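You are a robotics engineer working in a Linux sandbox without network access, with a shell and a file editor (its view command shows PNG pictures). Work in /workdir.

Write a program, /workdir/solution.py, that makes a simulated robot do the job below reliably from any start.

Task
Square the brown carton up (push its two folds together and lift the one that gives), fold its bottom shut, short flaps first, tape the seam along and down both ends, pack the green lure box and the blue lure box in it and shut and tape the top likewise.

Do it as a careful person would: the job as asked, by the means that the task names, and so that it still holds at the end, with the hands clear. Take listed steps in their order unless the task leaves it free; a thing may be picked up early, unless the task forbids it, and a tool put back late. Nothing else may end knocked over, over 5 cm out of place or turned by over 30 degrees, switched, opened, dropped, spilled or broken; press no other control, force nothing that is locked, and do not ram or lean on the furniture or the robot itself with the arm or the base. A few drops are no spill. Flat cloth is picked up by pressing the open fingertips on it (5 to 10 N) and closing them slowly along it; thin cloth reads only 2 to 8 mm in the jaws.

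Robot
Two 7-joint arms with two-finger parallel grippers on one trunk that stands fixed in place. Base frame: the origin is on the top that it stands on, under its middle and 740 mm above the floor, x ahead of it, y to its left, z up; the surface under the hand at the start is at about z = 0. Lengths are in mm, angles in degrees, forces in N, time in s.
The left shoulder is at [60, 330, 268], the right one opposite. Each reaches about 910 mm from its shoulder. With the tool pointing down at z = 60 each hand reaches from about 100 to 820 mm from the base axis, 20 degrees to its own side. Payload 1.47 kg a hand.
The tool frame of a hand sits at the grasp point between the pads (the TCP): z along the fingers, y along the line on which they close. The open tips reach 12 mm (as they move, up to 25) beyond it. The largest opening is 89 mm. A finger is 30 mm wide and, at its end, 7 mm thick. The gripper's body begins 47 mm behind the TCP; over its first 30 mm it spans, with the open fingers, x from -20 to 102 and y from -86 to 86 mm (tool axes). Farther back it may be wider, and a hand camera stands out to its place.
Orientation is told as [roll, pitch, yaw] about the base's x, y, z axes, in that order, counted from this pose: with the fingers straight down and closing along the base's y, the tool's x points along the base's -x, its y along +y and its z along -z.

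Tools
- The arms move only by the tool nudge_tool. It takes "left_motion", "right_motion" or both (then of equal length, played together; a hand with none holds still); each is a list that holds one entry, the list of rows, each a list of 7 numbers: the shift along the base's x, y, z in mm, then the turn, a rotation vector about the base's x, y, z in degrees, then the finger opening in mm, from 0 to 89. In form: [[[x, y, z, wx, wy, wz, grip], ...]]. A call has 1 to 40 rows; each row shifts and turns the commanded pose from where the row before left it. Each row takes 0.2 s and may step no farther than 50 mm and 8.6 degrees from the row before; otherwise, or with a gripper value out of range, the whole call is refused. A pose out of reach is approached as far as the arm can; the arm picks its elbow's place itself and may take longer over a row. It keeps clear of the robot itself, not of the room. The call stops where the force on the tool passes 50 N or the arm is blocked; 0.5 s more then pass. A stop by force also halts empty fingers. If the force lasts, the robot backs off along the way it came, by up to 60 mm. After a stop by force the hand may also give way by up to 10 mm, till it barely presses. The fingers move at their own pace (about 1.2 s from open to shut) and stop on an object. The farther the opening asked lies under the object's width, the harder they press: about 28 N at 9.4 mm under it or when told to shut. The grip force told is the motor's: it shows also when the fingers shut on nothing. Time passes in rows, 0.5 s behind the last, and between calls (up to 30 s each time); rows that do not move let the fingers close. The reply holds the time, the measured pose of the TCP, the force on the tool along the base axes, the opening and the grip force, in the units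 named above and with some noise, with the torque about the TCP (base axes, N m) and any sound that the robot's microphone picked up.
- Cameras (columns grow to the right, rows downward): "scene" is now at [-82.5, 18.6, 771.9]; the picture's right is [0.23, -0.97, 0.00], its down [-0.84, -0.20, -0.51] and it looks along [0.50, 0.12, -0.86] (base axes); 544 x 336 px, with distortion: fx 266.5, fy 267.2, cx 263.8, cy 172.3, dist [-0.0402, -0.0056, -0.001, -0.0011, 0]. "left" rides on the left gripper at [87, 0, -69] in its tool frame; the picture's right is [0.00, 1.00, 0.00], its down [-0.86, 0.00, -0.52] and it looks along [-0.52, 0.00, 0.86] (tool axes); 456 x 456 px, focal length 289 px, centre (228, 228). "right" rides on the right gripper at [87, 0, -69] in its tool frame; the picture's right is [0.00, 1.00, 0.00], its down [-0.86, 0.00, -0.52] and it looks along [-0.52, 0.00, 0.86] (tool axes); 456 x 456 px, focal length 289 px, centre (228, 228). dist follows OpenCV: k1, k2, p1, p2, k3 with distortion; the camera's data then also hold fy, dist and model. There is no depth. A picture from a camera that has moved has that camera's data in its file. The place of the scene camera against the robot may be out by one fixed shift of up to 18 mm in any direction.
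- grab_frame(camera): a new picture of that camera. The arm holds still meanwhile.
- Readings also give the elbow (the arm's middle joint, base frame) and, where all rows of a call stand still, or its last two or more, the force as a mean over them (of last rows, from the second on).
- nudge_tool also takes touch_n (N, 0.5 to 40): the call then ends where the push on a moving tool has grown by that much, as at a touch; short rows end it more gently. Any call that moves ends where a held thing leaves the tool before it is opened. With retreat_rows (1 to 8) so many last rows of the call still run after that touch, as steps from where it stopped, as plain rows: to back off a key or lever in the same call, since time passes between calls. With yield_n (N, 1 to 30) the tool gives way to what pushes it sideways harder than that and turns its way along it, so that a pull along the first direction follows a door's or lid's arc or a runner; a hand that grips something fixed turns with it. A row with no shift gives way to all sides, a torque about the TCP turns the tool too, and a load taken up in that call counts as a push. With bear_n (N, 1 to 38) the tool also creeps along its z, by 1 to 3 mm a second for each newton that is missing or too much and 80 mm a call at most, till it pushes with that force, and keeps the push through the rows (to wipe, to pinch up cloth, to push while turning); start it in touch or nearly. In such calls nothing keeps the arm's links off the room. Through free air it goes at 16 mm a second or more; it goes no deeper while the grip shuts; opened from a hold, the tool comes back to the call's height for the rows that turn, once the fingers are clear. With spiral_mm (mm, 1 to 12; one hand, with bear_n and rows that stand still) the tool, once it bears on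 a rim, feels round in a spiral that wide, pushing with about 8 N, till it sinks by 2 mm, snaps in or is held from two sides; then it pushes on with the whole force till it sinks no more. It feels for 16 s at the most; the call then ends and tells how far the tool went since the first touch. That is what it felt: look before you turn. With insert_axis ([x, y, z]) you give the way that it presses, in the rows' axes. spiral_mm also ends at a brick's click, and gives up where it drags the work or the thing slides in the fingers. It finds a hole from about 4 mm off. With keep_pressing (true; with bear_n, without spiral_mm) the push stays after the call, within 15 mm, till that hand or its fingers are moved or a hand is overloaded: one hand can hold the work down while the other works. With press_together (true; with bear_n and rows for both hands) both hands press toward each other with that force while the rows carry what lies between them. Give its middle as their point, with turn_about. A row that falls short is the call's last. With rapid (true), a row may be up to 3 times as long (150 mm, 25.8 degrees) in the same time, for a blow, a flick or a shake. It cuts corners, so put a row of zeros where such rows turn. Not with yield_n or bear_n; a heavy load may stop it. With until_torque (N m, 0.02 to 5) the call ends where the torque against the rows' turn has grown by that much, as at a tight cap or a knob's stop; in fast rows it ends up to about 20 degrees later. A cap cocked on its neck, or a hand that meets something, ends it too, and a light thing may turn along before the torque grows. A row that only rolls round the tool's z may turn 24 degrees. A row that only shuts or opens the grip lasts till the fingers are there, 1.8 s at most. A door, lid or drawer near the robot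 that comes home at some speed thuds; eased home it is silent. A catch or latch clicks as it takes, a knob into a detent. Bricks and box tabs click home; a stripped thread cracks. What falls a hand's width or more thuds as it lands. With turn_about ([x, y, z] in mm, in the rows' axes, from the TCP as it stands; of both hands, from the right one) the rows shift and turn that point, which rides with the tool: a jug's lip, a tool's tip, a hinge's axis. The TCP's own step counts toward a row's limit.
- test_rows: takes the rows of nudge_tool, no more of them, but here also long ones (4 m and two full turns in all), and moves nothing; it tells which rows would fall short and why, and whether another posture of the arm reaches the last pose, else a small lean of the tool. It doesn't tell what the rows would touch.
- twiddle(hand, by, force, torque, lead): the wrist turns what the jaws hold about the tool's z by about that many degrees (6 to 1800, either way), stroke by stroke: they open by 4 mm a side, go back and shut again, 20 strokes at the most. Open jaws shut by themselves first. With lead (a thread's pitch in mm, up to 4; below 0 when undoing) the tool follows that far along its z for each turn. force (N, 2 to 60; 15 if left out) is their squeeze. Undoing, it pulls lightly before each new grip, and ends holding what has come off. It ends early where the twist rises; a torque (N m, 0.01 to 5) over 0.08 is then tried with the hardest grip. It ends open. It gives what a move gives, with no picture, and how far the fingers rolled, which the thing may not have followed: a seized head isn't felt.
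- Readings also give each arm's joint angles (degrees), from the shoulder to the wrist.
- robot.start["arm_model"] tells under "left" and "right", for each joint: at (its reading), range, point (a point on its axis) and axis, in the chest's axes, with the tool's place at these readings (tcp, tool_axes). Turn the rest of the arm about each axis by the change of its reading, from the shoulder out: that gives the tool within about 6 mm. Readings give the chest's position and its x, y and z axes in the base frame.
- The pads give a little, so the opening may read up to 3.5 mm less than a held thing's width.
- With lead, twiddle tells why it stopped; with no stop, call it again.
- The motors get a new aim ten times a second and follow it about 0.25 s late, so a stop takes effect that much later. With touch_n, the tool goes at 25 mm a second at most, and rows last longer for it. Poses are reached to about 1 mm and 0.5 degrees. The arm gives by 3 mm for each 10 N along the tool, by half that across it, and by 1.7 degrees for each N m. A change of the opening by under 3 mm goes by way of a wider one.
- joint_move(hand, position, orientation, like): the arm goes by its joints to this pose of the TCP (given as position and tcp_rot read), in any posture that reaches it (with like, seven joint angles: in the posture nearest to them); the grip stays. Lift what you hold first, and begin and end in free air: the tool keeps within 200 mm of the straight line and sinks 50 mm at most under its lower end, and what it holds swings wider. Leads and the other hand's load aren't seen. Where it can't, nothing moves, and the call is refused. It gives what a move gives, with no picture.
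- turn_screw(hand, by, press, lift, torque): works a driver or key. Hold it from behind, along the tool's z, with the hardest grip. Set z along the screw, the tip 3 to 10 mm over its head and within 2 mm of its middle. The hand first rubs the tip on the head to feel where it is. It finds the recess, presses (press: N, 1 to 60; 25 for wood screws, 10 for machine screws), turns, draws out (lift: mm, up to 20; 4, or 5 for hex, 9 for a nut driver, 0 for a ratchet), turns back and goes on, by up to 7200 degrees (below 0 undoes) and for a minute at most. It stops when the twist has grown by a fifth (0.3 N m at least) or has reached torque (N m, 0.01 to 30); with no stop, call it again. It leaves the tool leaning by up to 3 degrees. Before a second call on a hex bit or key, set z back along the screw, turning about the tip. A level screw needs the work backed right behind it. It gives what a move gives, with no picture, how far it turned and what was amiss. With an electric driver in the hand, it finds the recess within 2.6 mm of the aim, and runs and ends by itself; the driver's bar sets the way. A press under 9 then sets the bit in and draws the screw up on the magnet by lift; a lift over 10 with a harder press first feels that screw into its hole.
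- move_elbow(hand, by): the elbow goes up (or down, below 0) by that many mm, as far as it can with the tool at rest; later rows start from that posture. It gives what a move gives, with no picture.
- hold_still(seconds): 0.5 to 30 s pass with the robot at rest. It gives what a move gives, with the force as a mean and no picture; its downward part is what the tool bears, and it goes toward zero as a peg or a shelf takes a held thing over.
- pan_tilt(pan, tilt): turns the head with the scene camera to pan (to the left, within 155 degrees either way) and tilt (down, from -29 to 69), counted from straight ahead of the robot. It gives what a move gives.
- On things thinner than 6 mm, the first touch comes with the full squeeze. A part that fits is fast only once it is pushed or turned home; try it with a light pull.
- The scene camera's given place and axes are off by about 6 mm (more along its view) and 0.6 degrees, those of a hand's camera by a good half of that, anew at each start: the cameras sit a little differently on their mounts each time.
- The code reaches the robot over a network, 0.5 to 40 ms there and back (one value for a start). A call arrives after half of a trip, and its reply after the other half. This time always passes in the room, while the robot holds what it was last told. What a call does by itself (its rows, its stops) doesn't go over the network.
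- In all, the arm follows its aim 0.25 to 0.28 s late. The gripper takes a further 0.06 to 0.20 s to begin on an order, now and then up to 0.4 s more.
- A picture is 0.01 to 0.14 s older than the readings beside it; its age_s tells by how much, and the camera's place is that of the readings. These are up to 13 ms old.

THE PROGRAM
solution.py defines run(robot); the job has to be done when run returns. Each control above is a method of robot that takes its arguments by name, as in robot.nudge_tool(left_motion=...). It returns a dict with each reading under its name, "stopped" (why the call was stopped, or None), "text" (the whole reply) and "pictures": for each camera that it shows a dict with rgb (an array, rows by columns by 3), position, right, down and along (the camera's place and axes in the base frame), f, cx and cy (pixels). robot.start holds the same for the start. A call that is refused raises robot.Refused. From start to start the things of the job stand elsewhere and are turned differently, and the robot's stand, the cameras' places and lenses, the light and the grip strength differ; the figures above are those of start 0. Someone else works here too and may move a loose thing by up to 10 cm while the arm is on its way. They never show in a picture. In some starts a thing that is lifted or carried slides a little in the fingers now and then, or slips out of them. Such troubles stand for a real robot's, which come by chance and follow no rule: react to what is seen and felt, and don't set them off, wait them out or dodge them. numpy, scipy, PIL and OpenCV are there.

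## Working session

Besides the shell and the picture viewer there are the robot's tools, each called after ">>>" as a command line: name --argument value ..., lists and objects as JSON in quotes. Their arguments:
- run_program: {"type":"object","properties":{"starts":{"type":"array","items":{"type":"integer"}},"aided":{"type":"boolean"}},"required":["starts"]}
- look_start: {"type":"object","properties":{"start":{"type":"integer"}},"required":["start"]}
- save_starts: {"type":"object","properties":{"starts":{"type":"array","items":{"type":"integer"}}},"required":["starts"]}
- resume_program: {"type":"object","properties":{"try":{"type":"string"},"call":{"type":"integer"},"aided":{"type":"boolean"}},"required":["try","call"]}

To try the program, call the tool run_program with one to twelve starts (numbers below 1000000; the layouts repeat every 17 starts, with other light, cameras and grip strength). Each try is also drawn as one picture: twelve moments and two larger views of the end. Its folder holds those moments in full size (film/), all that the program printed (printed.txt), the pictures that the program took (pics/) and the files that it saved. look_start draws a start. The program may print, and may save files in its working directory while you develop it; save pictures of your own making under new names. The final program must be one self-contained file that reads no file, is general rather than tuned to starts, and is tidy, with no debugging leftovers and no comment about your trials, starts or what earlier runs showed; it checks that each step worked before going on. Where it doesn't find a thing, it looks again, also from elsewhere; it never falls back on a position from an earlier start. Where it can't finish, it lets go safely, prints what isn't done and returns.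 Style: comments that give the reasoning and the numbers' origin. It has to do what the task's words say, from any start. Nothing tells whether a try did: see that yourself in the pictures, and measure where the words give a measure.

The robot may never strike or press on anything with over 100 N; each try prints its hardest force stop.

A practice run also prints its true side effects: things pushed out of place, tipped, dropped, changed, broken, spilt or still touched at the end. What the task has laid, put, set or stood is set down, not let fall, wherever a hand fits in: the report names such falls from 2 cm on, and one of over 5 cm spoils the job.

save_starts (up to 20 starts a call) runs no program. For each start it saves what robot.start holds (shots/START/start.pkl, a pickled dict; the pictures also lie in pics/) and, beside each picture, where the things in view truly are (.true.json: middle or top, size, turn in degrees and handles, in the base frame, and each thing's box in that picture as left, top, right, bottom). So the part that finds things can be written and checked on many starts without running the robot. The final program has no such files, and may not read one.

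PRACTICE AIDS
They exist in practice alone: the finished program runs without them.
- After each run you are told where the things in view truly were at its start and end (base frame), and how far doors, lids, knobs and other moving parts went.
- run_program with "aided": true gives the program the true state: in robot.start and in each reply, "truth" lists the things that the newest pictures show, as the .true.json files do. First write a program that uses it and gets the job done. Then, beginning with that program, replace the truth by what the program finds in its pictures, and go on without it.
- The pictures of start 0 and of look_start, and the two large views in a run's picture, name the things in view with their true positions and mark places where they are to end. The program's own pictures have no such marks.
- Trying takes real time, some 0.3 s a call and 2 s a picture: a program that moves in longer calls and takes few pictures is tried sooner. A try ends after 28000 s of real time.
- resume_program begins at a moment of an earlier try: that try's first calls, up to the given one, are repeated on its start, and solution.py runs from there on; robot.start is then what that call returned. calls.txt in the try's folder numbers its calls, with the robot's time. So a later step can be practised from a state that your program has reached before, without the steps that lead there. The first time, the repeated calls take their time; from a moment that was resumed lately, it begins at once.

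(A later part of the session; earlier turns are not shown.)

>>> run_program --starts '[130,131,132,133,134,135,136,137,138,139,140,141]'

```text
start 130: the program ran to its end; ended at 784 s after 438 calls; force stops 0; side effects: none; picture: runs/096_start130/film.png
truly, at the start (base frame, mm): green lure box middle [227.0, 159.0, 16.0], turned 157.0 degrees; brown carton inside top [112.0, -88.0, 79.0], turned -114.0 degrees; blue lure box middle [273.0, 327.0, 16.0], turned 38.0 degrees; red sock middle [437.0, 363.0, 22.0]; carton leaflet middle [565.0, -162.0, 133.0], turned -87.0 degrees; brown carton left top flap middle [231.0, -103.0, 8.0], turned to 0.0 degrees (shut 90.0, open 0.0); blue wiping cloth middle [624.0, 318.0, 21.0]; brown carton front top flap middle [220.0, -136.0, 2.0], turned to 0.0 degrees (shut 90.0, open 0.0); washing basket middle [622.0, 264.0, 25.0], turned -90.0 degrees; yellow wiping cloth middle [581.0, 176.0, 22.0]; brown carton left wall middle [160.0, -71.0, 8.0], turned to 2.0 degrees (shut 90.0, open 0.0); brown carton left bottom flap middle [90.0, -40.0, 8.0], turned to 0.0 degrees (shut 90.0, open 0.0); brown carton back top flap middle [159.0, -273.0, 11.0], turned to 0.0 degrees (shut 90.0, open 0.0); brown carton front bottom flap middle [72.0, -70.0, 2.0], turned to 0.0 degrees (shut 90.0, open 0.0)
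truly, at the end (base frame, mm): brown carton middle [372.0, -29.0, 45.0], turned -90.0 degrees; blue lure box middle [292.0, -22.0, 55.0], turned 121.0 degrees; red tape gun middle [273.0, -492.0, 29.0], turned 10.0 degrees; red sock middle [437.0, 363.0, 22.0]; red sock middle [420.0, -670.0, 24.0]; teal t-shirt middle [626.0, -580.0, 39.0]; shirt basket middle [622.0, -576.0, 35.0], turned -90.0 degrees
truly, parts that move: brown carton left top flap turns from 90 (shut) to 0 (open) degrees: 0 at the start, 0 to 97.1 on the way, 89.7 at the end; brown carton front top flap turns from 90 (shut) to 0 (open) degrees: 0 at the start, -1.4 to 90.3 on the way, 90 at the end; brown carton left wall turns from 90 (shut) to 0 (open) degrees: 2 at the start, 2 to 129.4 on the way, 89.2 at the end; brown carton left bottom flap turns from 90 (shut) to 0 (open) degrees: 0 at the start, -5.9 to 145.7 on the way, 89.7 at the end; brown carton back top flap turns from 90 (shut) to 0 (open) degrees: 0 at the start, 0 to 90.3 on the way, 90 at the end; brown carton front bottom flap turns from 90 (shut) to 0 (open) degrees: 0 at the start, 0 to 90.3 on the way, 90 at the end; brown carton right top flap turns from 90 (shut) to 0 (open) degrees: -0 at the start, -0 to 94.8 on the way, 89.7 at the end; brown carton back wall turns from 90 (shut) to 0 (open) degrees: 178 at the start, 50.6 to 178 on the way, 90.8 at the end
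The carton is packed and taped.

start 131: the program ran to its end; ended at 517 s after 290 calls; force stops 0; side effects: tape gun on the floor; picture: runs/096_start131/film.png
truly, at the start (base frame, mm): green lure box middle [311.0, 236.0, 16.0], turned -118.0 degrees; brown carton inside top [129.0, -136.0, 79.0], turned -67.0 degrees; blue lure box middle [183.0, 260.0, 16.0], turned 107.0 degrees; carton leaflet middle [584.0, -159.0, 133.0], turned -89.0 degrees; teal t-shirt middle [626.0, -580.0, 39.0]; shirt basket middle [622.0, -576.0, 35.0], turned -90.0 degrees; brown carton back top flap middle [297.0, -226.0, 11.0], turned to 0.0 degrees (shut 90.0, open 0.0); red sock middle [437.0, 363.0, 22.0]; yellow wiping cloth middle [581.0, 176.0, 22.0]; brown carton back wall middle [222.0, -259.0, 11.0], turned to 178.0 degrees (shut 90.0, open 0.0); blue wiping cloth middle [624.0, 318.0, 21.0]; washing basket middle [622.0, 264.0, 25.0], turned -90.0 degrees; red sock middle [420.0, -670.0, 24.0]; red tape gun middle [177.0, -525.0, 29.0], turned 1.0 degrees; brown carton front top flap middle [237.0, -89.0, 2.0], turned to 0.0 degrees (shut 90.0, open 0.0)
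truly, at the end (base frame, mm): brown carton middle [224.0, -31.0, 119.0], turned -91.0 degrees; green lure box middle [85.0, 119.0, 16.0], turned 180.0 degrees; brown carton inside top [301.0, -32.0, 156.0], turned -91.0 degrees; blue lure box middle [183.0, 260.0, 16.0], turned 107.0 degrees; red sock middle [437.0, 363.0, 22.0]; red sock middle [420.0, -670.0, 24.0]; brown carton right wall middle [300.0, -144.0, 119.0], turned to 89.8 degrees (shut 90.0, open 0.0); brown carton right bottom flap middle [300.0, -106.0, 158.0], turned to 90.0 degrees (shut 90.0, open 0.0); brown carton left wall middle [302.0, 80.0, 119.0], turned to 89.8 degrees (shut 90.0, open 0.0); teal t-shirt middle [626.0, -580.0, 39.0]; brown carton left bottom flap middle [301.0, 41.0, 158.0], turned to 90.0 degrees (shut 90.0, open 0.0); shirt basket middle [622.0, -576.0, 35.0], turned -90.0 degrees
truly, parts that move: brown carton back top flap turns from 90 (shut) to 0 (open) degrees: 0 at the start, 0 to 3.9 on the way, 0.8 at the end; brown carton back wall turns from 90 (shut) to 0 (open) degrees: 178 at the start, 48.6 to 178 on the way, 90.2 at the end; brown carton front top flap turns from 90 (shut) to 0 (open) degrees: 0 at the start, -2 to 1.4 on the way, 1.2 at the end; brown carton left top flap turns from 90 (shut) to 0 (open) degrees: 0 at the start, 0 to 1.2 on the way, 1.2 at the end; brown carton left wall turns from 90 (shut) to 0 (open) degrees: 2 at the start, 2 to 131.4 on the way, 89.8 at the end; brown carton back bottom flap turns from 90 (shut) to 0 (open) degrees: 0 at the start, -1.3 to 90.3 on the way, 90 at the end; brown carton front bottom flap turns from 90 (shut) to 0 (open) degrees: 0 at the start, 0 to 90.3 on the way, 90.3 at the end; brown carton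 left bottom flap turns from 90 (shut) to 0 (open) degrees: 0 at the start, -6 to 146 on the way, 90 at the end
Could not tape the bottom: stopped in row 9 (right hand): the held thing left the tool; the commanded pose is now the measured one.
Could not tape the bottom: the tape gun is not to be seen on the bench.
Could not tape the bottom: the tape gun is not to be seen on the bench.
Could not tape the bottom: the tape gun is not to be seen on the bench.
Could not tape the bottom: the tape gun is not to be seen on the bench.
Could not tape the bottom: the tape gun is not to be seen on the bench.
Could not tape the bottom: the tape gun is not to be seen on the bench.
Not done: tape the bottom; turn the carton over; pack the green lure box; pack the blue lure box; fold the top; tape the top; put the tape gun back

start 132: the program ran to its end; ended at 810 s after 474 calls; force stops 0; side effects: none; picture: runs/096_start132/film.png
truly, at the start (base frame, mm): green lure box middle [299.0, 163.0, 16.0], turned 111.0 degrees; brown carton inside top [121.0, -77.0, 79.0], turned -73.0 degrees; blue lure box middle [111.0, 149.0, 16.0], turned -171.0 degrees; carton leaflet middle [583.0, -216.0, 133.0], turned -82.0 degrees; red sock middle [437.0, 313.0, 22.0]; brown carton back top flap middle [279.0, -184.0, 11.0], turned to 0.0 degrees (shut 90.0, open 0.0); yellow wiping cloth middle [581.0, 126.0, 22.0]; brown carton front top flap middle [234.0, -41.0, 2.0], turned to 0.0 degrees (shut 90.0, open 0.0); blue wiping cloth middle [624.0, 268.0, 21.0]; brown carton back wall middle [202.0, -209.0, 11.0], turned to 178.0 degrees (shut 90.0, open 0.0); washing basket middle [622.0, 214.0, 25.0], turned -90.0 degrees; brown carton left top flap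 middle [220.0, -9.0, 8.0], turned to 0.0 degrees (shut 90.0, open 0.0); brown carton left wall middle [146.0, -32.0, 8.0], turned to 2.0 degrees (shut 90.0, open 0.0); brown carton back bottom flap middle [124.0, -233.0, 11.0], turned to 0.0 degrees (shut 90.0, open 0.0)
truly, at the end (base frame, mm): brown carton middle [374.0, -28.0, 45.0], turned -90.0 degrees; green lure box middle [295.0, -20.0, 23.0], turned 120.0 degrees; blue lure box middle [296.0, -33.0, 55.0], turned 121.0 degrees; red tape gun middle [206.0, -561.0, 29.0], turned 31.0 degrees; red sock middle [437.0, 313.0, 22.0]; red sock middle [420.0, -720.0, 24.0]; carton leaflet middle [583.0, -216.0, 133.0], turned -82.0 degrees; teal t-shirt middle [626.0, -630.0, 39.0]
truly, parts that move: brown carton back top flap turns from 90 (shut) to 0 (open) degrees: 0 at the start, 0 to 90.3 on the way, 90.1 at the end; brown carton front top flap turns from 90 (shut) to 0 (open) degrees: 0 at the start, -1.9 to 90.3 on the way, 90 at the end; brown carton back wall turns from 90 (shut) to 0 (open) degrees: 178 at the start, 49.1 to 178 on the way, 90.7 at the end; brown carton left top flap turns from 90 (shut) to 0 (open) degrees: 0 at the start, 0 to 95.8 on the way, 89.7 at the end; brown carton left wall turns from 90 (shut) to 0 (open) degrees: 2 at the start, 2 to 130.9 on the way, 89.3 at the end; brown carton back bottom flap turns from 90 (shut) to 0 (open) degrees: 0 at the start, 0 to 90.3 on the way, 90 at the end; brown carton right top flap turns from 90 (shut) to 0 (open) degrees: -0 at the start, -0 to 93.4 on the way, 89.7 at the end; brown carton right wall turns from 90 (shut) to 0 (open) degrees: 2 at the start, 2 to 130.9 on the way, 89.3 at the end
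Could not slide the carton into place and set the head camera: the fingers landed on something beside the green lure box.
The carton is packed and taped.

start 133: the program ran to its end; ended at 822 s after 480 calls; force stops 0; side effects: none; picture: runs/096_start133/film.png
truly, at the start (base frame, mm): green lure box middle [220.0, 101.0, 16.0], turned -159.0 degrees; brown carton inside top [92.0, -118.0, 79.0], turned -103.0 degrees; blue lure box middle [290.0, 314.0, 16.0], turned -31.0 degrees; carton leaflet middle [589.0, -159.0, 133.0], turned -94.0 degrees; yellow wiping cloth middle [581.0, 176.0, 22.0]; red sock middle [437.0, 363.0, 22.0]; brown carton left top flap middle [211.0, -110.0, 8.0], turned to 0.0 degrees (shut 90.0, open 0.0); brown carton front top flap middle [207.0, -145.0, 2.0], turned to 0.0 degrees (shut 90.0, open 0.0); washing basket middle [622.0, 264.0, 25.0], turned -90.0 degrees; blue wiping cloth middle [623.0, 319.0, 21.0]; brown carton back top flap middle [174.0, -291.0, 11.0], turned to 0.0 degrees (shut 90.0, open 0.0); brown carton left wall middle [136.0, -92.0, 8.0], turned to 2.0 degrees (shut 90.0, open 0.0); brown carton back wall middle [95.0, -273.0, 11.0], turned to 178.0 degrees (shut 90.0, open 0.0); red tape gun middle [199.0, -486.0, 29.0], turned -13.0 degrees
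truly, at the end (base frame, mm): brown carton middle [375.0, -30.0, 45.0], turned -89.0 degrees; blue lure box middle [297.0, -41.0, 55.0], turned -58.0 degrees; red tape gun middle [199.0, -489.0, 29.0], turned -13.0 degrees; red sock middle [437.0, 363.0, 22.0]; red sock middle [421.0, -670.0, 24.0]; teal t-shirt middle [626.0, -579.0, 39.0]; shirt basket middle [622.0, -576.0, 35.0], turned -90.0 degrees
truly, parts that move: brown carton left top flap turns from 90 (shut) to 0 (open) degrees: 0 at the start, 0 to 95.9 on the way, 89.7 at the end; brown carton front top flap turns from 90 (shut) to 0 (open) degrees: 0 at the start, -2 to 90.3 on the way, 90 at the end; brown carton back top flap turns from 90 (shut) to 0 (open) degrees: 0 at the start, 0 to 90.3 on the way, 90 at the end; brown carton left wall turns from 90 (shut) to 0 (open) degrees: 2 at the start, 2 to 129.6 on the way, 89.7 at the end; brown carton back wall turns from 90 (shut) to 0 (open) degrees: 178 at the start, 50.4 to 178 on the way, 90.3 at the end; brown carton left bottom flap turns from 90 (shut) to 0 (open) degrees: 0 at the start, -5.9 to 146.9 on the way, 89.7 at the end; brown carton front bottom flap turns from 90 (shut) to 0 (open) degrees: 0 at the start, 0 to 90.3 on the way, 90 at the end; brown carton back bottom flap turns from 90 (shut) to 0 (open) degrees: 0 at the start, 0 to 90.3 on the way, 90 at the end
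The carton is packed and taped.

start 134: the program ran to its end; ended at 834 s after 480 calls; force stops 0; side effects: none; picture: runs/096_start134/film.png
truly, at the start (base frame, mm): green lure box middle [254.0, 130.0, 16.0], turned 178.0 degrees; brown carton inside top [122.0, -149.0, 79.0], turned -98.0 degrees; blue lure box middle [240.0, 268.0, 16.0], turned 136.0 degrees; carton leaflet middle [610.0, -163.0, 133.0], turned -94.0 degrees; brown carton front top flap middle [239.0, -167.0, 2.0], turned to 0.0 degrees (shut 90.0, open 0.0); brown carton left top flap middle [240.0, -131.0, 8.0], turned to 0.0 degrees (shut 90.0, open 0.0); brown carton back top flap middle [217.0, -315.0, 11.0], turned to 0.0 degrees (shut 90.0, open 0.0); yellow wiping cloth middle [581.0, 176.0, 22.0]; brown carton left wall middle [164.0, -120.0, 8.0], turned to 2.0 degrees (shut 90.0, open 0.0); brown carton back wall middle [136.0, -303.0, 11.0], turned to 178.0 degrees (shut 90.0, open 0.0); red sock middle [437.0, 363.0, 22.0]; washing basket middle [622.0, 264.0, 25.0], turned -90.0 degrees; red tape gun middle [189.0, -530.0, 29.0], turned 20.0 degrees; brown carton left bottom flap middle [87.0, -109.0, 8.0], turned to 0.0 degrees (shut 90.0, open 0.0); brown carton front bottom flap middle [78.0, -143.0, 2.0], turned to 0.0 degrees (shut 90.0, open 0.0)
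truly, at the end (base frame, mm): brown carton middle [381.0, -30.0, 45.0], turned -90.0 degrees; green lure box middle [308.0, -29.0, 23.0], turned -60.0 degrees; blue lure box middle [307.0, -22.0, 55.0], turned 120.0 degrees; red tape gun middle [189.0, -530.0, 29.0], turned 22.0 degrees; red sock middle [437.0, 363.0, 22.0]; red sock middle [421.0, -670.0, 24.0]; teal t-shirt middle [626.0, -579.0, 39.0]; shirt basket middle [622.0, -576.0, 35.0], turned -90.0 degrees
truly, parts that move: brown carton front top flap turns from 90 (shut) to 0 (open) degrees: 0 at the start, -2 to 90.3 on the way, 90 at the end; brown carton left top flap turns from 90 (shut) to 0 (open) degrees: 0 at the start, 0 to 95.2 on the way, 89.7 at the end; brown carton back top flap turns from 90 (shut) to 0 (open) degrees: 0 at the start, 0 to 90.3 on the way, 90 at the end; brown carton left wall turns from 90 (shut) to 0 (open) degrees: 2 at the start, 2 to 130.7 on the way, 88.8 at the end; brown carton back wall turns from 90 (shut) to 0 (open) degrees: 178 at the start, 49.3 to 178 on the way, 91.2 at the end; brown carton left bottom flap turns from 90 (shut) to 0 (open) degrees: 0 at the start, -5.9 to 146.4 on the way, 89.7 at the end; brown carton front bottom flap turns from 90 (shut) to 0 (open) degrees: 0 at the start, 0 to 90.3 on the way, 90 at the end; brown carton back bottom flap turns from 90 (shut) to 0 (open) degrees: 0 at the start, -1.3 to 90.3 on the way, 90 at the end
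The carton is packed and taped.

start 135: the program ran to its end; ended at 836 s after 470 calls; force stops 0; side effects: none; picture: runs/096_start135/film.png
truly, at the start (base frame, mm): green lure box middle [129.0, 113.0, 16.0], turned -36.0 degrees; brown carton inside top [117.0, -91.0, 79.0], turned -107.0 degrees; blue lure box middle [299.0, 316.0, 16.0], turned -98.0 degrees; carton leaflet middle [556.0, -166.0, 133.0], turned -92.0 degrees; red sock middle [437.0, 363.0, 22.0]; yellow wiping cloth middle [581.0, 176.0, 22.0]; brown carton left top flap middle [237.0, -92.0, 8.0], turned to 0.0 degrees (shut 90.0, open 0.0); washing basket middle [622.0, 264.0, 25.0], turned -90.0 degrees; blue wiping cloth middle [624.0, 318.0, 21.0]; brown carton front top flap middle [230.0, -126.0, 2.0], turned to 0.0 degrees (shut 90.0, open 0.0); brown carton back top flap middle [186.0, -270.0, 11.0], turned to 0.0 degrees (shut 90.0, open 0.0); brown carton left wall middle [163.0, -69.0, 8.0], turned to 2.0 degrees (shut 90.0, open 0.0); brown carton back wall middle [108.0, -245.0, 11.0], turned to 178.0 degrees (shut 90.0, open 0.0)
truly, at the end (base frame, mm): brown carton middle [375.0, -27.0, 45.0], turned -90.0 degrees; green lure box middle [299.0, -37.0, 23.0], turned 120.0 degrees; blue lure box middle [297.0, -22.0, 55.0], turned -60.0 degrees; red tape gun middle [190.0, -496.0, 29.0], turned 11.0 degrees; red sock middle [437.0, 363.0, 22.0]; red sock middle [420.0, -670.0, 24.0]; teal t-shirt middle [626.0, -580.0, 39.0]; shirt basket middle [622.0, -576.0, 35.0], turned -90.0 degrees
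truly, parts that move: brown carton left top flap turns from 90 (shut) to 0 (open) degrees: 0 at the start, 0 to 96.3 on the way, 89.7 at the end; brown carton front top flap turns from 90 (shut) to 0 (open) degrees: 0 at the start, -1.9 to 90.3 on the way, 90 at the end; brown carton back top flap turns from 90 (shut) to 0 (open) degrees: 0 at the start, 0 to 90.3 on the way, 90 at the end; brown carton left wall turns from 90 (shut) to 0 (open) degrees: 2 at the start, 2 to 129.8 on the way, 89.6 at the end; brown carton back wall turns from 90 (shut) to 0 (open) degrees: 178 at the start, 50.2 to 178 on the way, 90.4 at the end; brown carton right top flap turns from 90 (shut) to 0 (open) degrees: -0 at the start, -0 to 94.2 on the way, 89.7 at the end; brown carton left bottom flap turns from 90 (shut) to 0 (open) degrees: 0 at the start, -5.9 to 145.6 on the way, 89.7 at the end; brown carton front bottom flap turns from 90 (shut) to 0 (open) degrees: 0 at the start, 0 to 90.3 on the way, 90 at the end
Could not slide the carton into place and set the head camera: the fingers landed on something beside the blue lure box.
The carton is packed and taped.

start 136: the program ran to its end; ended at 834 s after 479 calls; force stops 0; side effects: none; picture: runs/096_start136/film.png
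truly, at the start (base frame, mm): green lure box middle [296.0, 145.0, 16.0], turned 12.0 degrees; brown carton inside top [203.0, -73.0, 79.0], turned -3.0 degrees; blue lure box middle [223.0, 287.0, 16.0], turned 149.0 degrees; carton leaflet middle [585.0, -163.0, 133.0], turned -86.0 degrees; red sock middle [437.0, 363.0, 22.0]; yellow wiping cloth middle [581.0, 176.0, 22.0]; blue wiping cloth middle [624.0, 318.0, 21.0]; teal t-shirt middle [626.0, -580.0, 39.0]; washing basket middle [622.0, 264.0, 25.0], turned -90.0 degrees; shirt basket middle [622.0, -576.0, 35.0], turned -90.0 degrees; brown carton back bottom flap middle [350.0, -125.0, 11.0], turned to 0.0 degrees (shut 90.0, open 0.0); brown carton back top flap middle [358.0, 38.0, 11.0], turned to 0.0 degrees (shut 90.0, open 0.0); brown carton right top flap middle [393.0, 32.0, 4.0], turned to -0.0 degrees (shut 90.0, open 0.0); brown carton back wall middle [354.0, -43.0, 11.0], turned to 178.0 degrees (shut 90.0, open 0.0); red sock middle [420.0, -670.0, 24.0]; red tape gun middle [189.0, -512.0, 29.0], turned 12.0 degrees
truly, at the end (base frame, mm): brown carton middle [378.0, -29.0, 45.0], turned -90.0 degrees; blue lure box middle [300.0, -37.0, 55.0], turned 120.0 degrees; red tape gun middle [195.0, -514.0, 29.0], turned 11.0 degrees; red sock middle [437.0, 363.0, 22.0]; red sock middle [420.0, -670.0, 24.0]; teal t-shirt middle [626.0, -580.0, 39.0]; shirt basket middle [622.0, -576.0, 35.0], turned -90.0 degrees
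truly, parts that move: brown carton back bottom flap turns from 90 (shut) to 0 (open) degrees: 0 at the start, 0 to 90.3 on the way, 90 at the end; brown carton back top flap turns from 90 (shut) to 0 (open) degrees: 0 at the start, -0.2 to 90.3 on the way, 90 at the end; brown carton right top flap turns from 90 (shut) to 0 (open) degrees: -0 at the start, -0 to 94.7 on the way, 89.7 at the end; brown carton back wall turns from 90 (shut) to 0 (open) degrees: 178 at the start, 49.4 to 178 on the way, 90.8 at the end; brown carton front bottom flap turns from 90 (shut) to 0 (open) degrees: 0 at the start, 0 to 90.3 on the way, 90 at the end; brown carton left bottom flap turns from 90 (shut) to 0 (open) degrees: 0 at the start, -5.9 to 147.3 on the way, 89.7 at the end; brown carton left wall turns from 90 (shut) to 0 (open) degrees: 2 at the start, 2 to 130.6 on the way, 89.2 at the end; brown carton front top flap turns from 90 (shut) to 0 (open) degrees: 0 at the start, -1.8 to 90.3 on the way, 90 at the end
The carton is packed and taped.

start 137: the program ran to its end; ended at 890 s after 525 calls; force stops 2, the hardest at 56 N; side effects: yellow cloth on the floor; blue cloth on the floor; cloth basket was pushed out of place; yellow cloth was pushed out of place; blue cloth was pushed out of place; work sock was pushed out of place; picture: runs/096_start137/film.png
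truly, at the start (base frame, mm): green lure box middle [79.0, 181.0, 16.0], turned 120.0 degrees; brown carton inside top [190.0, -74.0, 79.0], turned -63.0 degrees; blue lure box middle [270.0, 210.0, 16.0], turned -160.0 degrees; carton leaflet middle [570.0, -135.0, 133.0], turned -88.0 degrees; teal t-shirt middle [626.0, -580.0, 39.0]; red sock middle [437.0, 363.0, 22.0]; shirt basket middle [622.0, -576.0, 35.0], turned -90.0 degrees; yellow wiping cloth middle [581.0, 176.0, 22.0]; blue wiping cloth middle [624.0, 318.0, 21.0]; brown carton back top flap middle [364.0, -153.0, 11.0], turned to 0.0 degrees (shut 90.0, open 0.0); washing basket middle [622.0, 264.0, 25.0], turned -90.0 degrees; brown carton left top flap middle [276.0, 10.0, 8.0], turned to 0.0 degrees (shut 90.0, open 0.0); brown carton back wall middle [292.0, -190.0, 11.0], turned to 178.0 degrees (shut 90.0, open 0.0)
truly, at the end (base frame, mm): green lure box middle [297.0, -20.0, 23.0], turned 120.0 degrees; blue lure box middle [298.0, -33.0, 55.0], turned -60.0 degrees; red tape gun middle [216.0, -523.0, 29.0], turned 13.0 degrees; carton leaflet middle [506.0, 297.0, 133.0], turned -66.0 degrees; red sock middle [420.0, -670.0, 24.0]; teal t-shirt middle [626.0, -580.0, 39.0]; shirt basket middle [622.0, -576.0, 35.0], turned -90.0 degrees
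truly, parts that move: brown carton back top flap turns from 90 (shut) to 0 (open) degrees: 0 at the start, 0 to 90.3 on the way, 90 at the end; brown carton left top flap turns from 90 (shut) to 0 (open) degrees: 0 at the start, 0 to 95.8 on the way, 89.7 at the end; brown carton back wall turns from 90 (shut) to 0 (open) degrees: 178 at the start, 50.6 to 178 on the way, 90.9 at the end; brown carton back bottom flap turns from 90 (shut) to 0 (open) degrees: 0 at the start, -1.3 to 90.3 on the way, 90 at the end; brown carton front top flap turns from 90 (shut) to 0 (open) degrees: 0 at the start, -2.6 to 90.3 on the way, 90 at the end; brown carton left wall turns from 90 (shut) to 0 (open) degrees: 2 at the start, 2 to 129.4 on the way, 89.1 at the end; brown carton front bottom flap turns from 90 (shut) to 0 (open) degrees: 0 at the start, 0 to 90.3 on the way, 90 at the end; brown carton left bottom flap turns from 90 (shut) to 0 (open) degrees: 0 at the start, -6.1 to 147.1 on the way, 89.7 at the end
Could not slide the carton into place and set the head camera: stopped (right hand): the force on the tool passed its limit at 50 N (the readings are from after the stop); the commanded pose is now the measured one.
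Could not slide the carton into place and set the head camera: stopped (right hand): the force on the tool passed its limit at 56 N (the readings are from after the stop); the commanded pose is now the measured one.
Could not slide the carton into place and set the head camera: the flat carton does not slide into place.
Could not pack the green lure box: the fingers landed on something beside the green lure box.
The carton is packed and taped.

start 138: the program ran to its end; ended at 808 s after 456 calls; force stops 0; side effects: none; picture: runs/096_start138/film.png
truly, at the start (base frame, mm): green lure box middle [273.0, 93.0, 16.0], turned -157.0 degrees; brown carton inside top [87.0, -77.0, 79.0], turned -90.0 degrees; blue lure box middle [276.0, 251.0, 16.0], turned -31.0 degrees; carton leaflet middle [620.0, -151.0, 133.0], turned -90.0 degrees; yellow wiping cloth middle [581.0, 176.0, 22.0]; red sock middle [437.0, 363.0, 22.0]; washing basket middle [622.0, 264.0, 25.0], turned -90.0 degrees; blue wiping cloth middle [623.0, 319.0, 21.0]; brown carton front top flap middle [206.0, -77.0, 2.0], turned to 0.0 degrees (shut 90.0, open 0.0); brown carton left top flap middle [202.0, -42.0, 8.0], turned to 0.0 degrees (shut 90.0, open 0.0); brown carton back top flap middle [206.0, -227.0, 11.0], turned to 0.0 degrees (shut 90.0, open 0.0); brown carton left wall middle [125.0, -42.0, 8.0], turned to 2.0 degrees (shut 90.0, open 0.0); brown carton back wall middle [125.0, -227.0, 11.0], turned to 178.0 degrees (shut 90.0, open 0.0)
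truly, at the end (base frame, mm): brown carton middle [376.0, -30.0, 45.0], turned -89.0 degrees; blue lure box middle [300.0, -41.0, 55.0], turned -59.0 degrees; red tape gun middle [178.0, -491.0, 29.0], turned 9.0 degrees; red sock middle [437.0, 363.0, 22.0]; red sock middle [421.0, -670.0, 24.0]; teal t-shirt middle [626.0, -579.0, 39.0]; shirt basket middle [622.0, -576.0, 35.0], turned -90.0 degrees
truly, parts that move: brown carton front top flap turns from 90 (shut) to 0 (open) degrees: 0 at the start, -2.1 to 90.3 on the way, 90 at the end; brown carton left top flap turns from 90 (shut) to 0 (open) degrees: 0 at the start, 0 to 95.2 on the way, 89.7 at the end; brown carton back top flap turns from 90 (shut) to 0 (open) degrees: 0 at the start, 0 to 90.3 on the way, 90 at the end; brown carton left wall turns from 90 (shut) to 0 (open) degrees: 2 at the start, 2 to 130.1 on the way, 89 at the end; brown carton back wall turns from 90 (shut) to 0 (open) degrees: 178 at the start, 49.9 to 178 on the way, 91 at the end; brown carton right top flap turns from 90 (shut) to 0 (open) degrees: -0 at the start, -0 to 92.8 on the way, 89.7 at the end; brown carton left bottom flap turns from 90 (shut) to 0 (open) degrees: 0 at the start, -5.9 to 145.8 on the way, 89.7 at the end; brown carton front bottom flap turns from 90 (shut) to 0 (open) degrees: 0 at the start, 0 to 90.3 on the way, 90 at the end
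The carton is packed and taped.

start 139: the program ran to its end; ended at 828 s after 480 calls; force stops 0; side effects: none; picture: runs/096_start139/film.png
truly, at the start (base frame, mm): green lure box middle [201.0, 44.0, 16.0], turned -157.0 degrees; brown carton inside top [87.0, -140.0, 79.0], turned -102.0 degrees; blue lure box middle [188.0, 212.0, 16.0], turned 109.0 degrees; yellow wiping cloth middle [581.0, 126.0, 22.0]; carton leaflet middle [550.0, -220.0, 133.0], turned -93.0 degrees; washing basket middle [622.0, 214.0, 25.0], turned -90.0 degrees; blue wiping cloth middle [623.0, 269.0, 21.0]; red sock middle [437.0, 313.0, 22.0]; brown carton front top flap middle [203.0, -165.0, 2.0], turned to 0.0 degrees (shut 90.0, open 0.0); brown carton back top flap middle [172.0, -312.0, 11.0], turned to 0.0 degrees (shut 90.0, open 0.0); brown carton left top flap middle [206.0, -130.0, 8.0], turned to 0.0 degrees (shut 90.0, open 0.0); brown carton left wall middle [130.0, -114.0, 8.0], turned to 2.0 degrees (shut 90.0, open 0.0); brown carton back wall middle [92.0, -295.0, 11.0], turned to 178.0 degrees (shut 90.0, open 0.0); red tape gun middle [239.0, -555.0, 29.0], turned 17.0 degrees
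truly, at the end (base frame, mm): brown carton middle [376.0, -28.0, 45.0], turned -89.0 degrees; green lure box middle [302.0, -39.0, 23.0], turned 121.0 degrees; brown carton inside top [300.0, -29.0, 8.0], turned -89.0 degrees; red tape gun middle [241.0, -554.0, 29.0], turned 17.0 degrees; red sock middle [437.0, 313.0, 22.0]; red sock middle [421.0, -720.0, 24.0]; carton leaflet middle [550.0, -220.0, 133.0], turned -93.0 degrees; teal t-shirt middle [626.0, -629.0, 39.0]
truly, parts that move: brown carton front top flap turns from 90 (shut) to 0 (open) degrees: 0 at the start, -2.5 to 90.3 on the way, 90 at the end; brown carton back top flap turns from 90 (shut) to 0 (open) degrees: 0 at the start, 0 to 90.3 on the way, 90 at the end; brown carton left top flap turns from 90 (shut) to 0 (open) degrees: 0 at the start, 0 to 96.7 on the way, 89.7 at the end; brown carton left wall turns from 90 (shut) to 0 (open) degrees: 2 at the start, 2 to 129.6 on the way, 89.2 at the end; brown carton back wall turns from 90 (shut) to 0 (open) degrees: 178 at the start, 50.4 to 178 on the way, 90.8 at the end; brown carton left bottom flap turns from 90 (shut) to 0 (open) degrees: 0 at the start, -6 to 145.6 on the way, 89.7 at the end; brown carton front bottom flap turns from 90 (shut) to 0 (open) degrees: 0 at the start, 0 to 90.3 on the way, 90 at the end; brown carton back bottom flap turns from 90 (shut) to 0 (open) degrees: 0 at the start, -1.2 to 90.3 on the way, 90 at the end
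The carton is packed and taped.

start 140: the program ran to its end; ended at 787 s after 435 calls; force stops 0; side effects: none; picture: runs/096_start140/film.png
truly, at the start (base frame, mm): brown carton middle [213.0, -69.0, 2.0], turned -80.0 degrees; green lure box middle [215.0, 125.0, 16.0], turned -12.0 degrees; brown carton inside top [177.0, -76.0, 79.0], turned -80.0 degrees; blue lure box middle [106.0, 224.0, 16.0], turned 7.0 degrees; carton leaflet middle [551.0, -158.0, 133.0], turned -83.0 degrees; brown carton back top flap middle [319.0, -203.0, 11.0], turned to 0.0 degrees (shut 90.0, open 0.0); brown carton front top flap middle [294.0, -56.0, 2.0], turned to 0.0 degrees (shut 90.0, open 0.0); brown carton left top flap middle [284.0, -22.0, 8.0], turned to 0.0 degrees (shut 90.0, open 0.0); brown carton back wall middle [239.0, -217.0, 11.0], turned to 178.0 degrees (shut 90.0, open 0.0); brown carton left wall middle [208.0, -35.0, 8.0], turned to 2.0 degrees (shut 90.0, open 0.0); brown carton back bottom flap middle [159.0, -231.0, 11.0], turned to 0.0 degrees (shut 90.0, open 0.0); red sock middle [437.0, 363.0, 22.0]; brown carton front bottom flap middle [133.0, -83.0, 2.0], turned to 0.0 degrees (shut 90.0, open 0.0); brown carton left bottom flap middle [131.0, -48.0, 8.0], turned to 0.0 degrees (shut 90.0, open 0.0); yellow wiping cloth middle [581.0, 176.0, 22.0]; washing basket middle [622.0, 264.0, 25.0], turned -90.0 degrees
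truly, at the end (base frame, mm): brown carton middle [378.0, -30.0, 45.0], turned -89.0 degrees; green lure box middle [299.0, -34.0, 23.0], turned -59.0 degrees; blue lure box middle [304.0, -39.0, 55.0], turned -59.0 degrees; red tape gun middle [222.0, -503.0, 29.0], turned 16.0 degrees; red sock middle [437.0, 363.0, 22.0]; red sock middle [420.0, -670.0, 24.0]; teal t-shirt middle [626.0, -580.0, 39.0]; shirt basket middle [622.0, -576.0, 35.0], turned -90.0 degrees
truly, parts that move: brown carton back top flap turns from 90 (shut) to 0 (open) degrees: 0 at the start, -0.2 to 90.3 on the way, 90 at the end; brown carton front top flap turns from 90 (shut) to 0 (open) degrees: 0 at the start, -2.2 to 90.3 on the way, 90 at the end; brown carton left top flap turns from 90 (shut) to 0 (open) degrees: 0 at the start, 0 to 96.1 on the way, 89.7 at the end; brown carton back wall turns from 90 (shut) to 0 (open) degrees: 178 at the start, 49.7 to 178 on the way, 90.4 at the end; brown carton left wall turns from 90 (shut) to 0 (open) degrees: 2 at the start, 2 to 130.3 on the way, 89.6 at the end; brown carton back bottom flap turns from 90 (shut) to 0 (open) degrees: 0 at the start, -1.2 to 90.3 on the way, 90 at the end; brown carton front bottom flap turns from 90 (shut) to 0 (open) degrees: 0 at the start, 0 to 90.3 on the way, 90 at the end; brown carton left bottom flap turns from 90 (shut) to 0 (open) degrees: 0 at the start, -6 to 146.2 on the way, 89.7 at the end
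The carton is packed and taped.

start 141: the program ran to its end; ended at 837 s after 485 calls; force stops 0; side effects: none; picture: runs/096_start141/film.png
truly, at the start (base frame, mm): green lure box middle [280.0, 98.0, 16.0], turned 86.0 degrees; brown carton inside top [87.0, -77.0, 79.0], turned -90.0 degrees; blue lure box middle [240.0, 286.0, 16.0], turned -128.0 degrees; carton leaflet middle [620.0, -151.0, 133.0], turned -90.0 degrees; brown carton left top flap middle [202.0, -42.0, 8.0], turned to 0.0 degrees (shut 90.0, open 0.0); brown carton front top flap middle [206.0, -77.0, 2.0], turned to 0.0 degrees (shut 90.0, open 0.0); red sock middle [437.0, 363.0, 22.0]; brown carton back top flap middle [206.0, -227.0, 11.0], turned to 0.0 degrees (shut 90.0, open 0.0); brown carton left wall middle [124.0, -42.0, 8.0], turned to 2.0 degrees (shut 90.0, open 0.0); yellow wiping cloth middle [581.0, 176.0, 22.0]; brown carton back wall middle [124.0, -227.0, 11.0], turned to 178.0 degrees (shut 90.0, open 0.0); washing basket middle [622.0, 264.0, 25.0], turned -90.0 degrees; blue wiping cloth middle [624.0, 318.0, 21.0]; brown carton left bottom flap middle [47.0, -42.0, 8.0], turned to 0.0 degrees (shut 90.0, open 0.0)
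truly, at the end (base frame, mm): green lure box middle [306.0, -22.0, 23.0], turned -60.0 degrees; brown carton inside top [304.0, -29.0, 8.0], turned -90.0 degrees; blue lure box middle [306.0, -31.0, 55.0], turned -60.0 degrees; red sock middle [437.0, 363.0, 22.0]; red tape gun middle [175.0, -488.0, 29.0], turned 11.0 degrees; red sock middle [420.0, -670.0, 24.0]; teal t-shirt middle [626.0, -580.0, 39.0]; shirt basket middle [622.0, -576.0, 35.0], turned -90.0 degrees
truly, parts that move: brown carton left top flap turns from 90 (shut) to 0 (open) degrees: 0 at the start, 0 to 94.7 on the way, 89.9 at the end; brown carton front top flap turns from 90 (shut) to 0 (open) degrees: 0 at the start, -2.4 to 90.3 on the way, 90 at the end; brown carton back top flap turns from 90 (shut) to 0 (open) degrees: 0 at the start, 0 to 90.3 on the way, 90.2 at the end; brown carton left wall turns from 90 (shut) to 0 (open) degrees: 2 at the start, 2 to 130.3 on the way, 89.7 at the end; brown carton back wall turns from 90 (shut) to 0 (open) degrees: 178 at the start, 49.7 to 178 on the way, 90.3 at the end; brown carton left bottom flap turns from 90 (shut) to 0 (open) degrees: 0 at the start, -6.1 to 144.8 on the way, 89.7 at the end; brown carton right top flap turns from 90 (shut) to 0 (open) degrees: -0 at the start, -0 to 92.7 on the way, 89.9 at the end; brown carton front bottom flap turns from 90 (shut) to 0 (open) degrees: 0 at the start, 0 to 90.3 on the way, 90 at the end
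Could not tape the bottom: stopped (right hand): the held thing left the tool; the commanded pose is now the measured one.
Could not tape the top: stopped in row 8 (right hand): the held thing left the tool; the commanded pose is now the measured one.
The carton is packed and taped.
```

```bash
cd /workdir; ls runs/096_start137 runs/096_start137/pics | head -60; cat runs/096_start137/printed.txt; head -60 runs/096_start137/calls.txt | cut -c1-260
```

```text
runs/096_start137:
calls.txt
film
film.png
pics
printed.txt
solution.py

runs/096_start137/pics:
000_left.json
000_left.png
000_right.json
000_right.png
000_scene.json
000_scene.png
006_right.json
006_right.png
007_scene.json
007_scene.png
008_scene.json
008_scene.png
009_scene.json
009_scene.png
011_left.json
011_left.png
014_scene.json
014_scene.png
015_scene.json
015_scene.png
016_scene.json
016_scene.png
017_scene.json
017_scene.png
018_scene.json
018_scene.png
025_scene.json
025_scene.png
026_scene.json
026_scene.png
027_scene.json
027_scene.png
028_scene.json
028_scene.png
035_scene.json
035_scene.png
036_scene.json
036_scene.png
037_scene.json
037_scene.png
038_scene.json
038_scene.png
048_scene.json
048_scene.png
049_scene.json
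049_scene.png
050_scene.json
050_scene.png
051_scene.json
051_scene.png
061_scene.json
Could not slide the carton into place and set the head camera: stopped (right hand): the force on the tool passed its limit at 50 N (the readings are from after the stop); the commanded pose is now the measured one.
Could not slide the carton into place and set the head camera: stopped (right hand): the force on the tool passed its limit at 56 N (the readings are from after the stop); the commanded pose is now the measured one.
Could not slide the carton into place and set the head camera: the flat carton does not slide into place.
Could not pack the green lure box: the fingers landed on something beside the green lure box.
The carton is packed and taped.
1 1.2 s pan_tilt
2 4.9 s joint_move
3 7.2 s joint_move
4 10.2 s joint_move
5 10.2 s grab_frame
6 10.4 s grab_frame
7 10.5 s grab_frame
8 10.7 s grab_frame
9 14.7 s joint_move
10 14.7 s grab_frame
11 18.3 s joint_move
12 18.3 s grab_frame
13 18.8 s grab_frame
14 19.5 s grab_frame
15 19.7 s grab_frame
16 20.0 s grab_frame
17 21.9 s nudge_tool
18 23.9 s joint_move
19 24.8 s nudge_tool
20 26.6 s joint_move
21 28.8 s joint_move
22 28.8 s grab_frame
23 29.4 s grab_frame
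24 29.5 s grab_frame
25 29.9 s grab_frame
26 32.3 s nudge_tool
27 34.7 s joint_move
28 36.2 s nudge_tool
29 38.8 s joint_move
30 40.6 s joint_move
31 40.6 s grab_frame
32 41.3 s grab_frame
33 41.5 s grab_frame
34 41.6 s grab_frame
35 45.6 s joint_move
36 45.6 s test_rows
37 46.9 s nudge_tool
38 48.5 s nudge_tool
39 51.0 s nudge_tool
40 52.3 s nudge_tool
41 55.2 s joint_move
42 55.2 s grab_frame
43 55.9 s grab_frame
44 56.0 s grab_frame
45 56.1 s grab_frame
46 60.2 s joint_move
47 60.2 s test_rows
48 61.4 s nudge_tool
49 63.0 s nudge_tool
50 65.7 s nudge_tool
51 66.8 s nudge_tool
52 68.8 s joint_move
53 68.8 s grab_frame
54 69.5 s grab_frame
55 69.6 s grab_frame
56 69.8 s grab_frame
57 72.7 s joint_move
58 72.7 s test_rows
59 73.8 s nudge_tool
60 75.5 s nudge_tool
```

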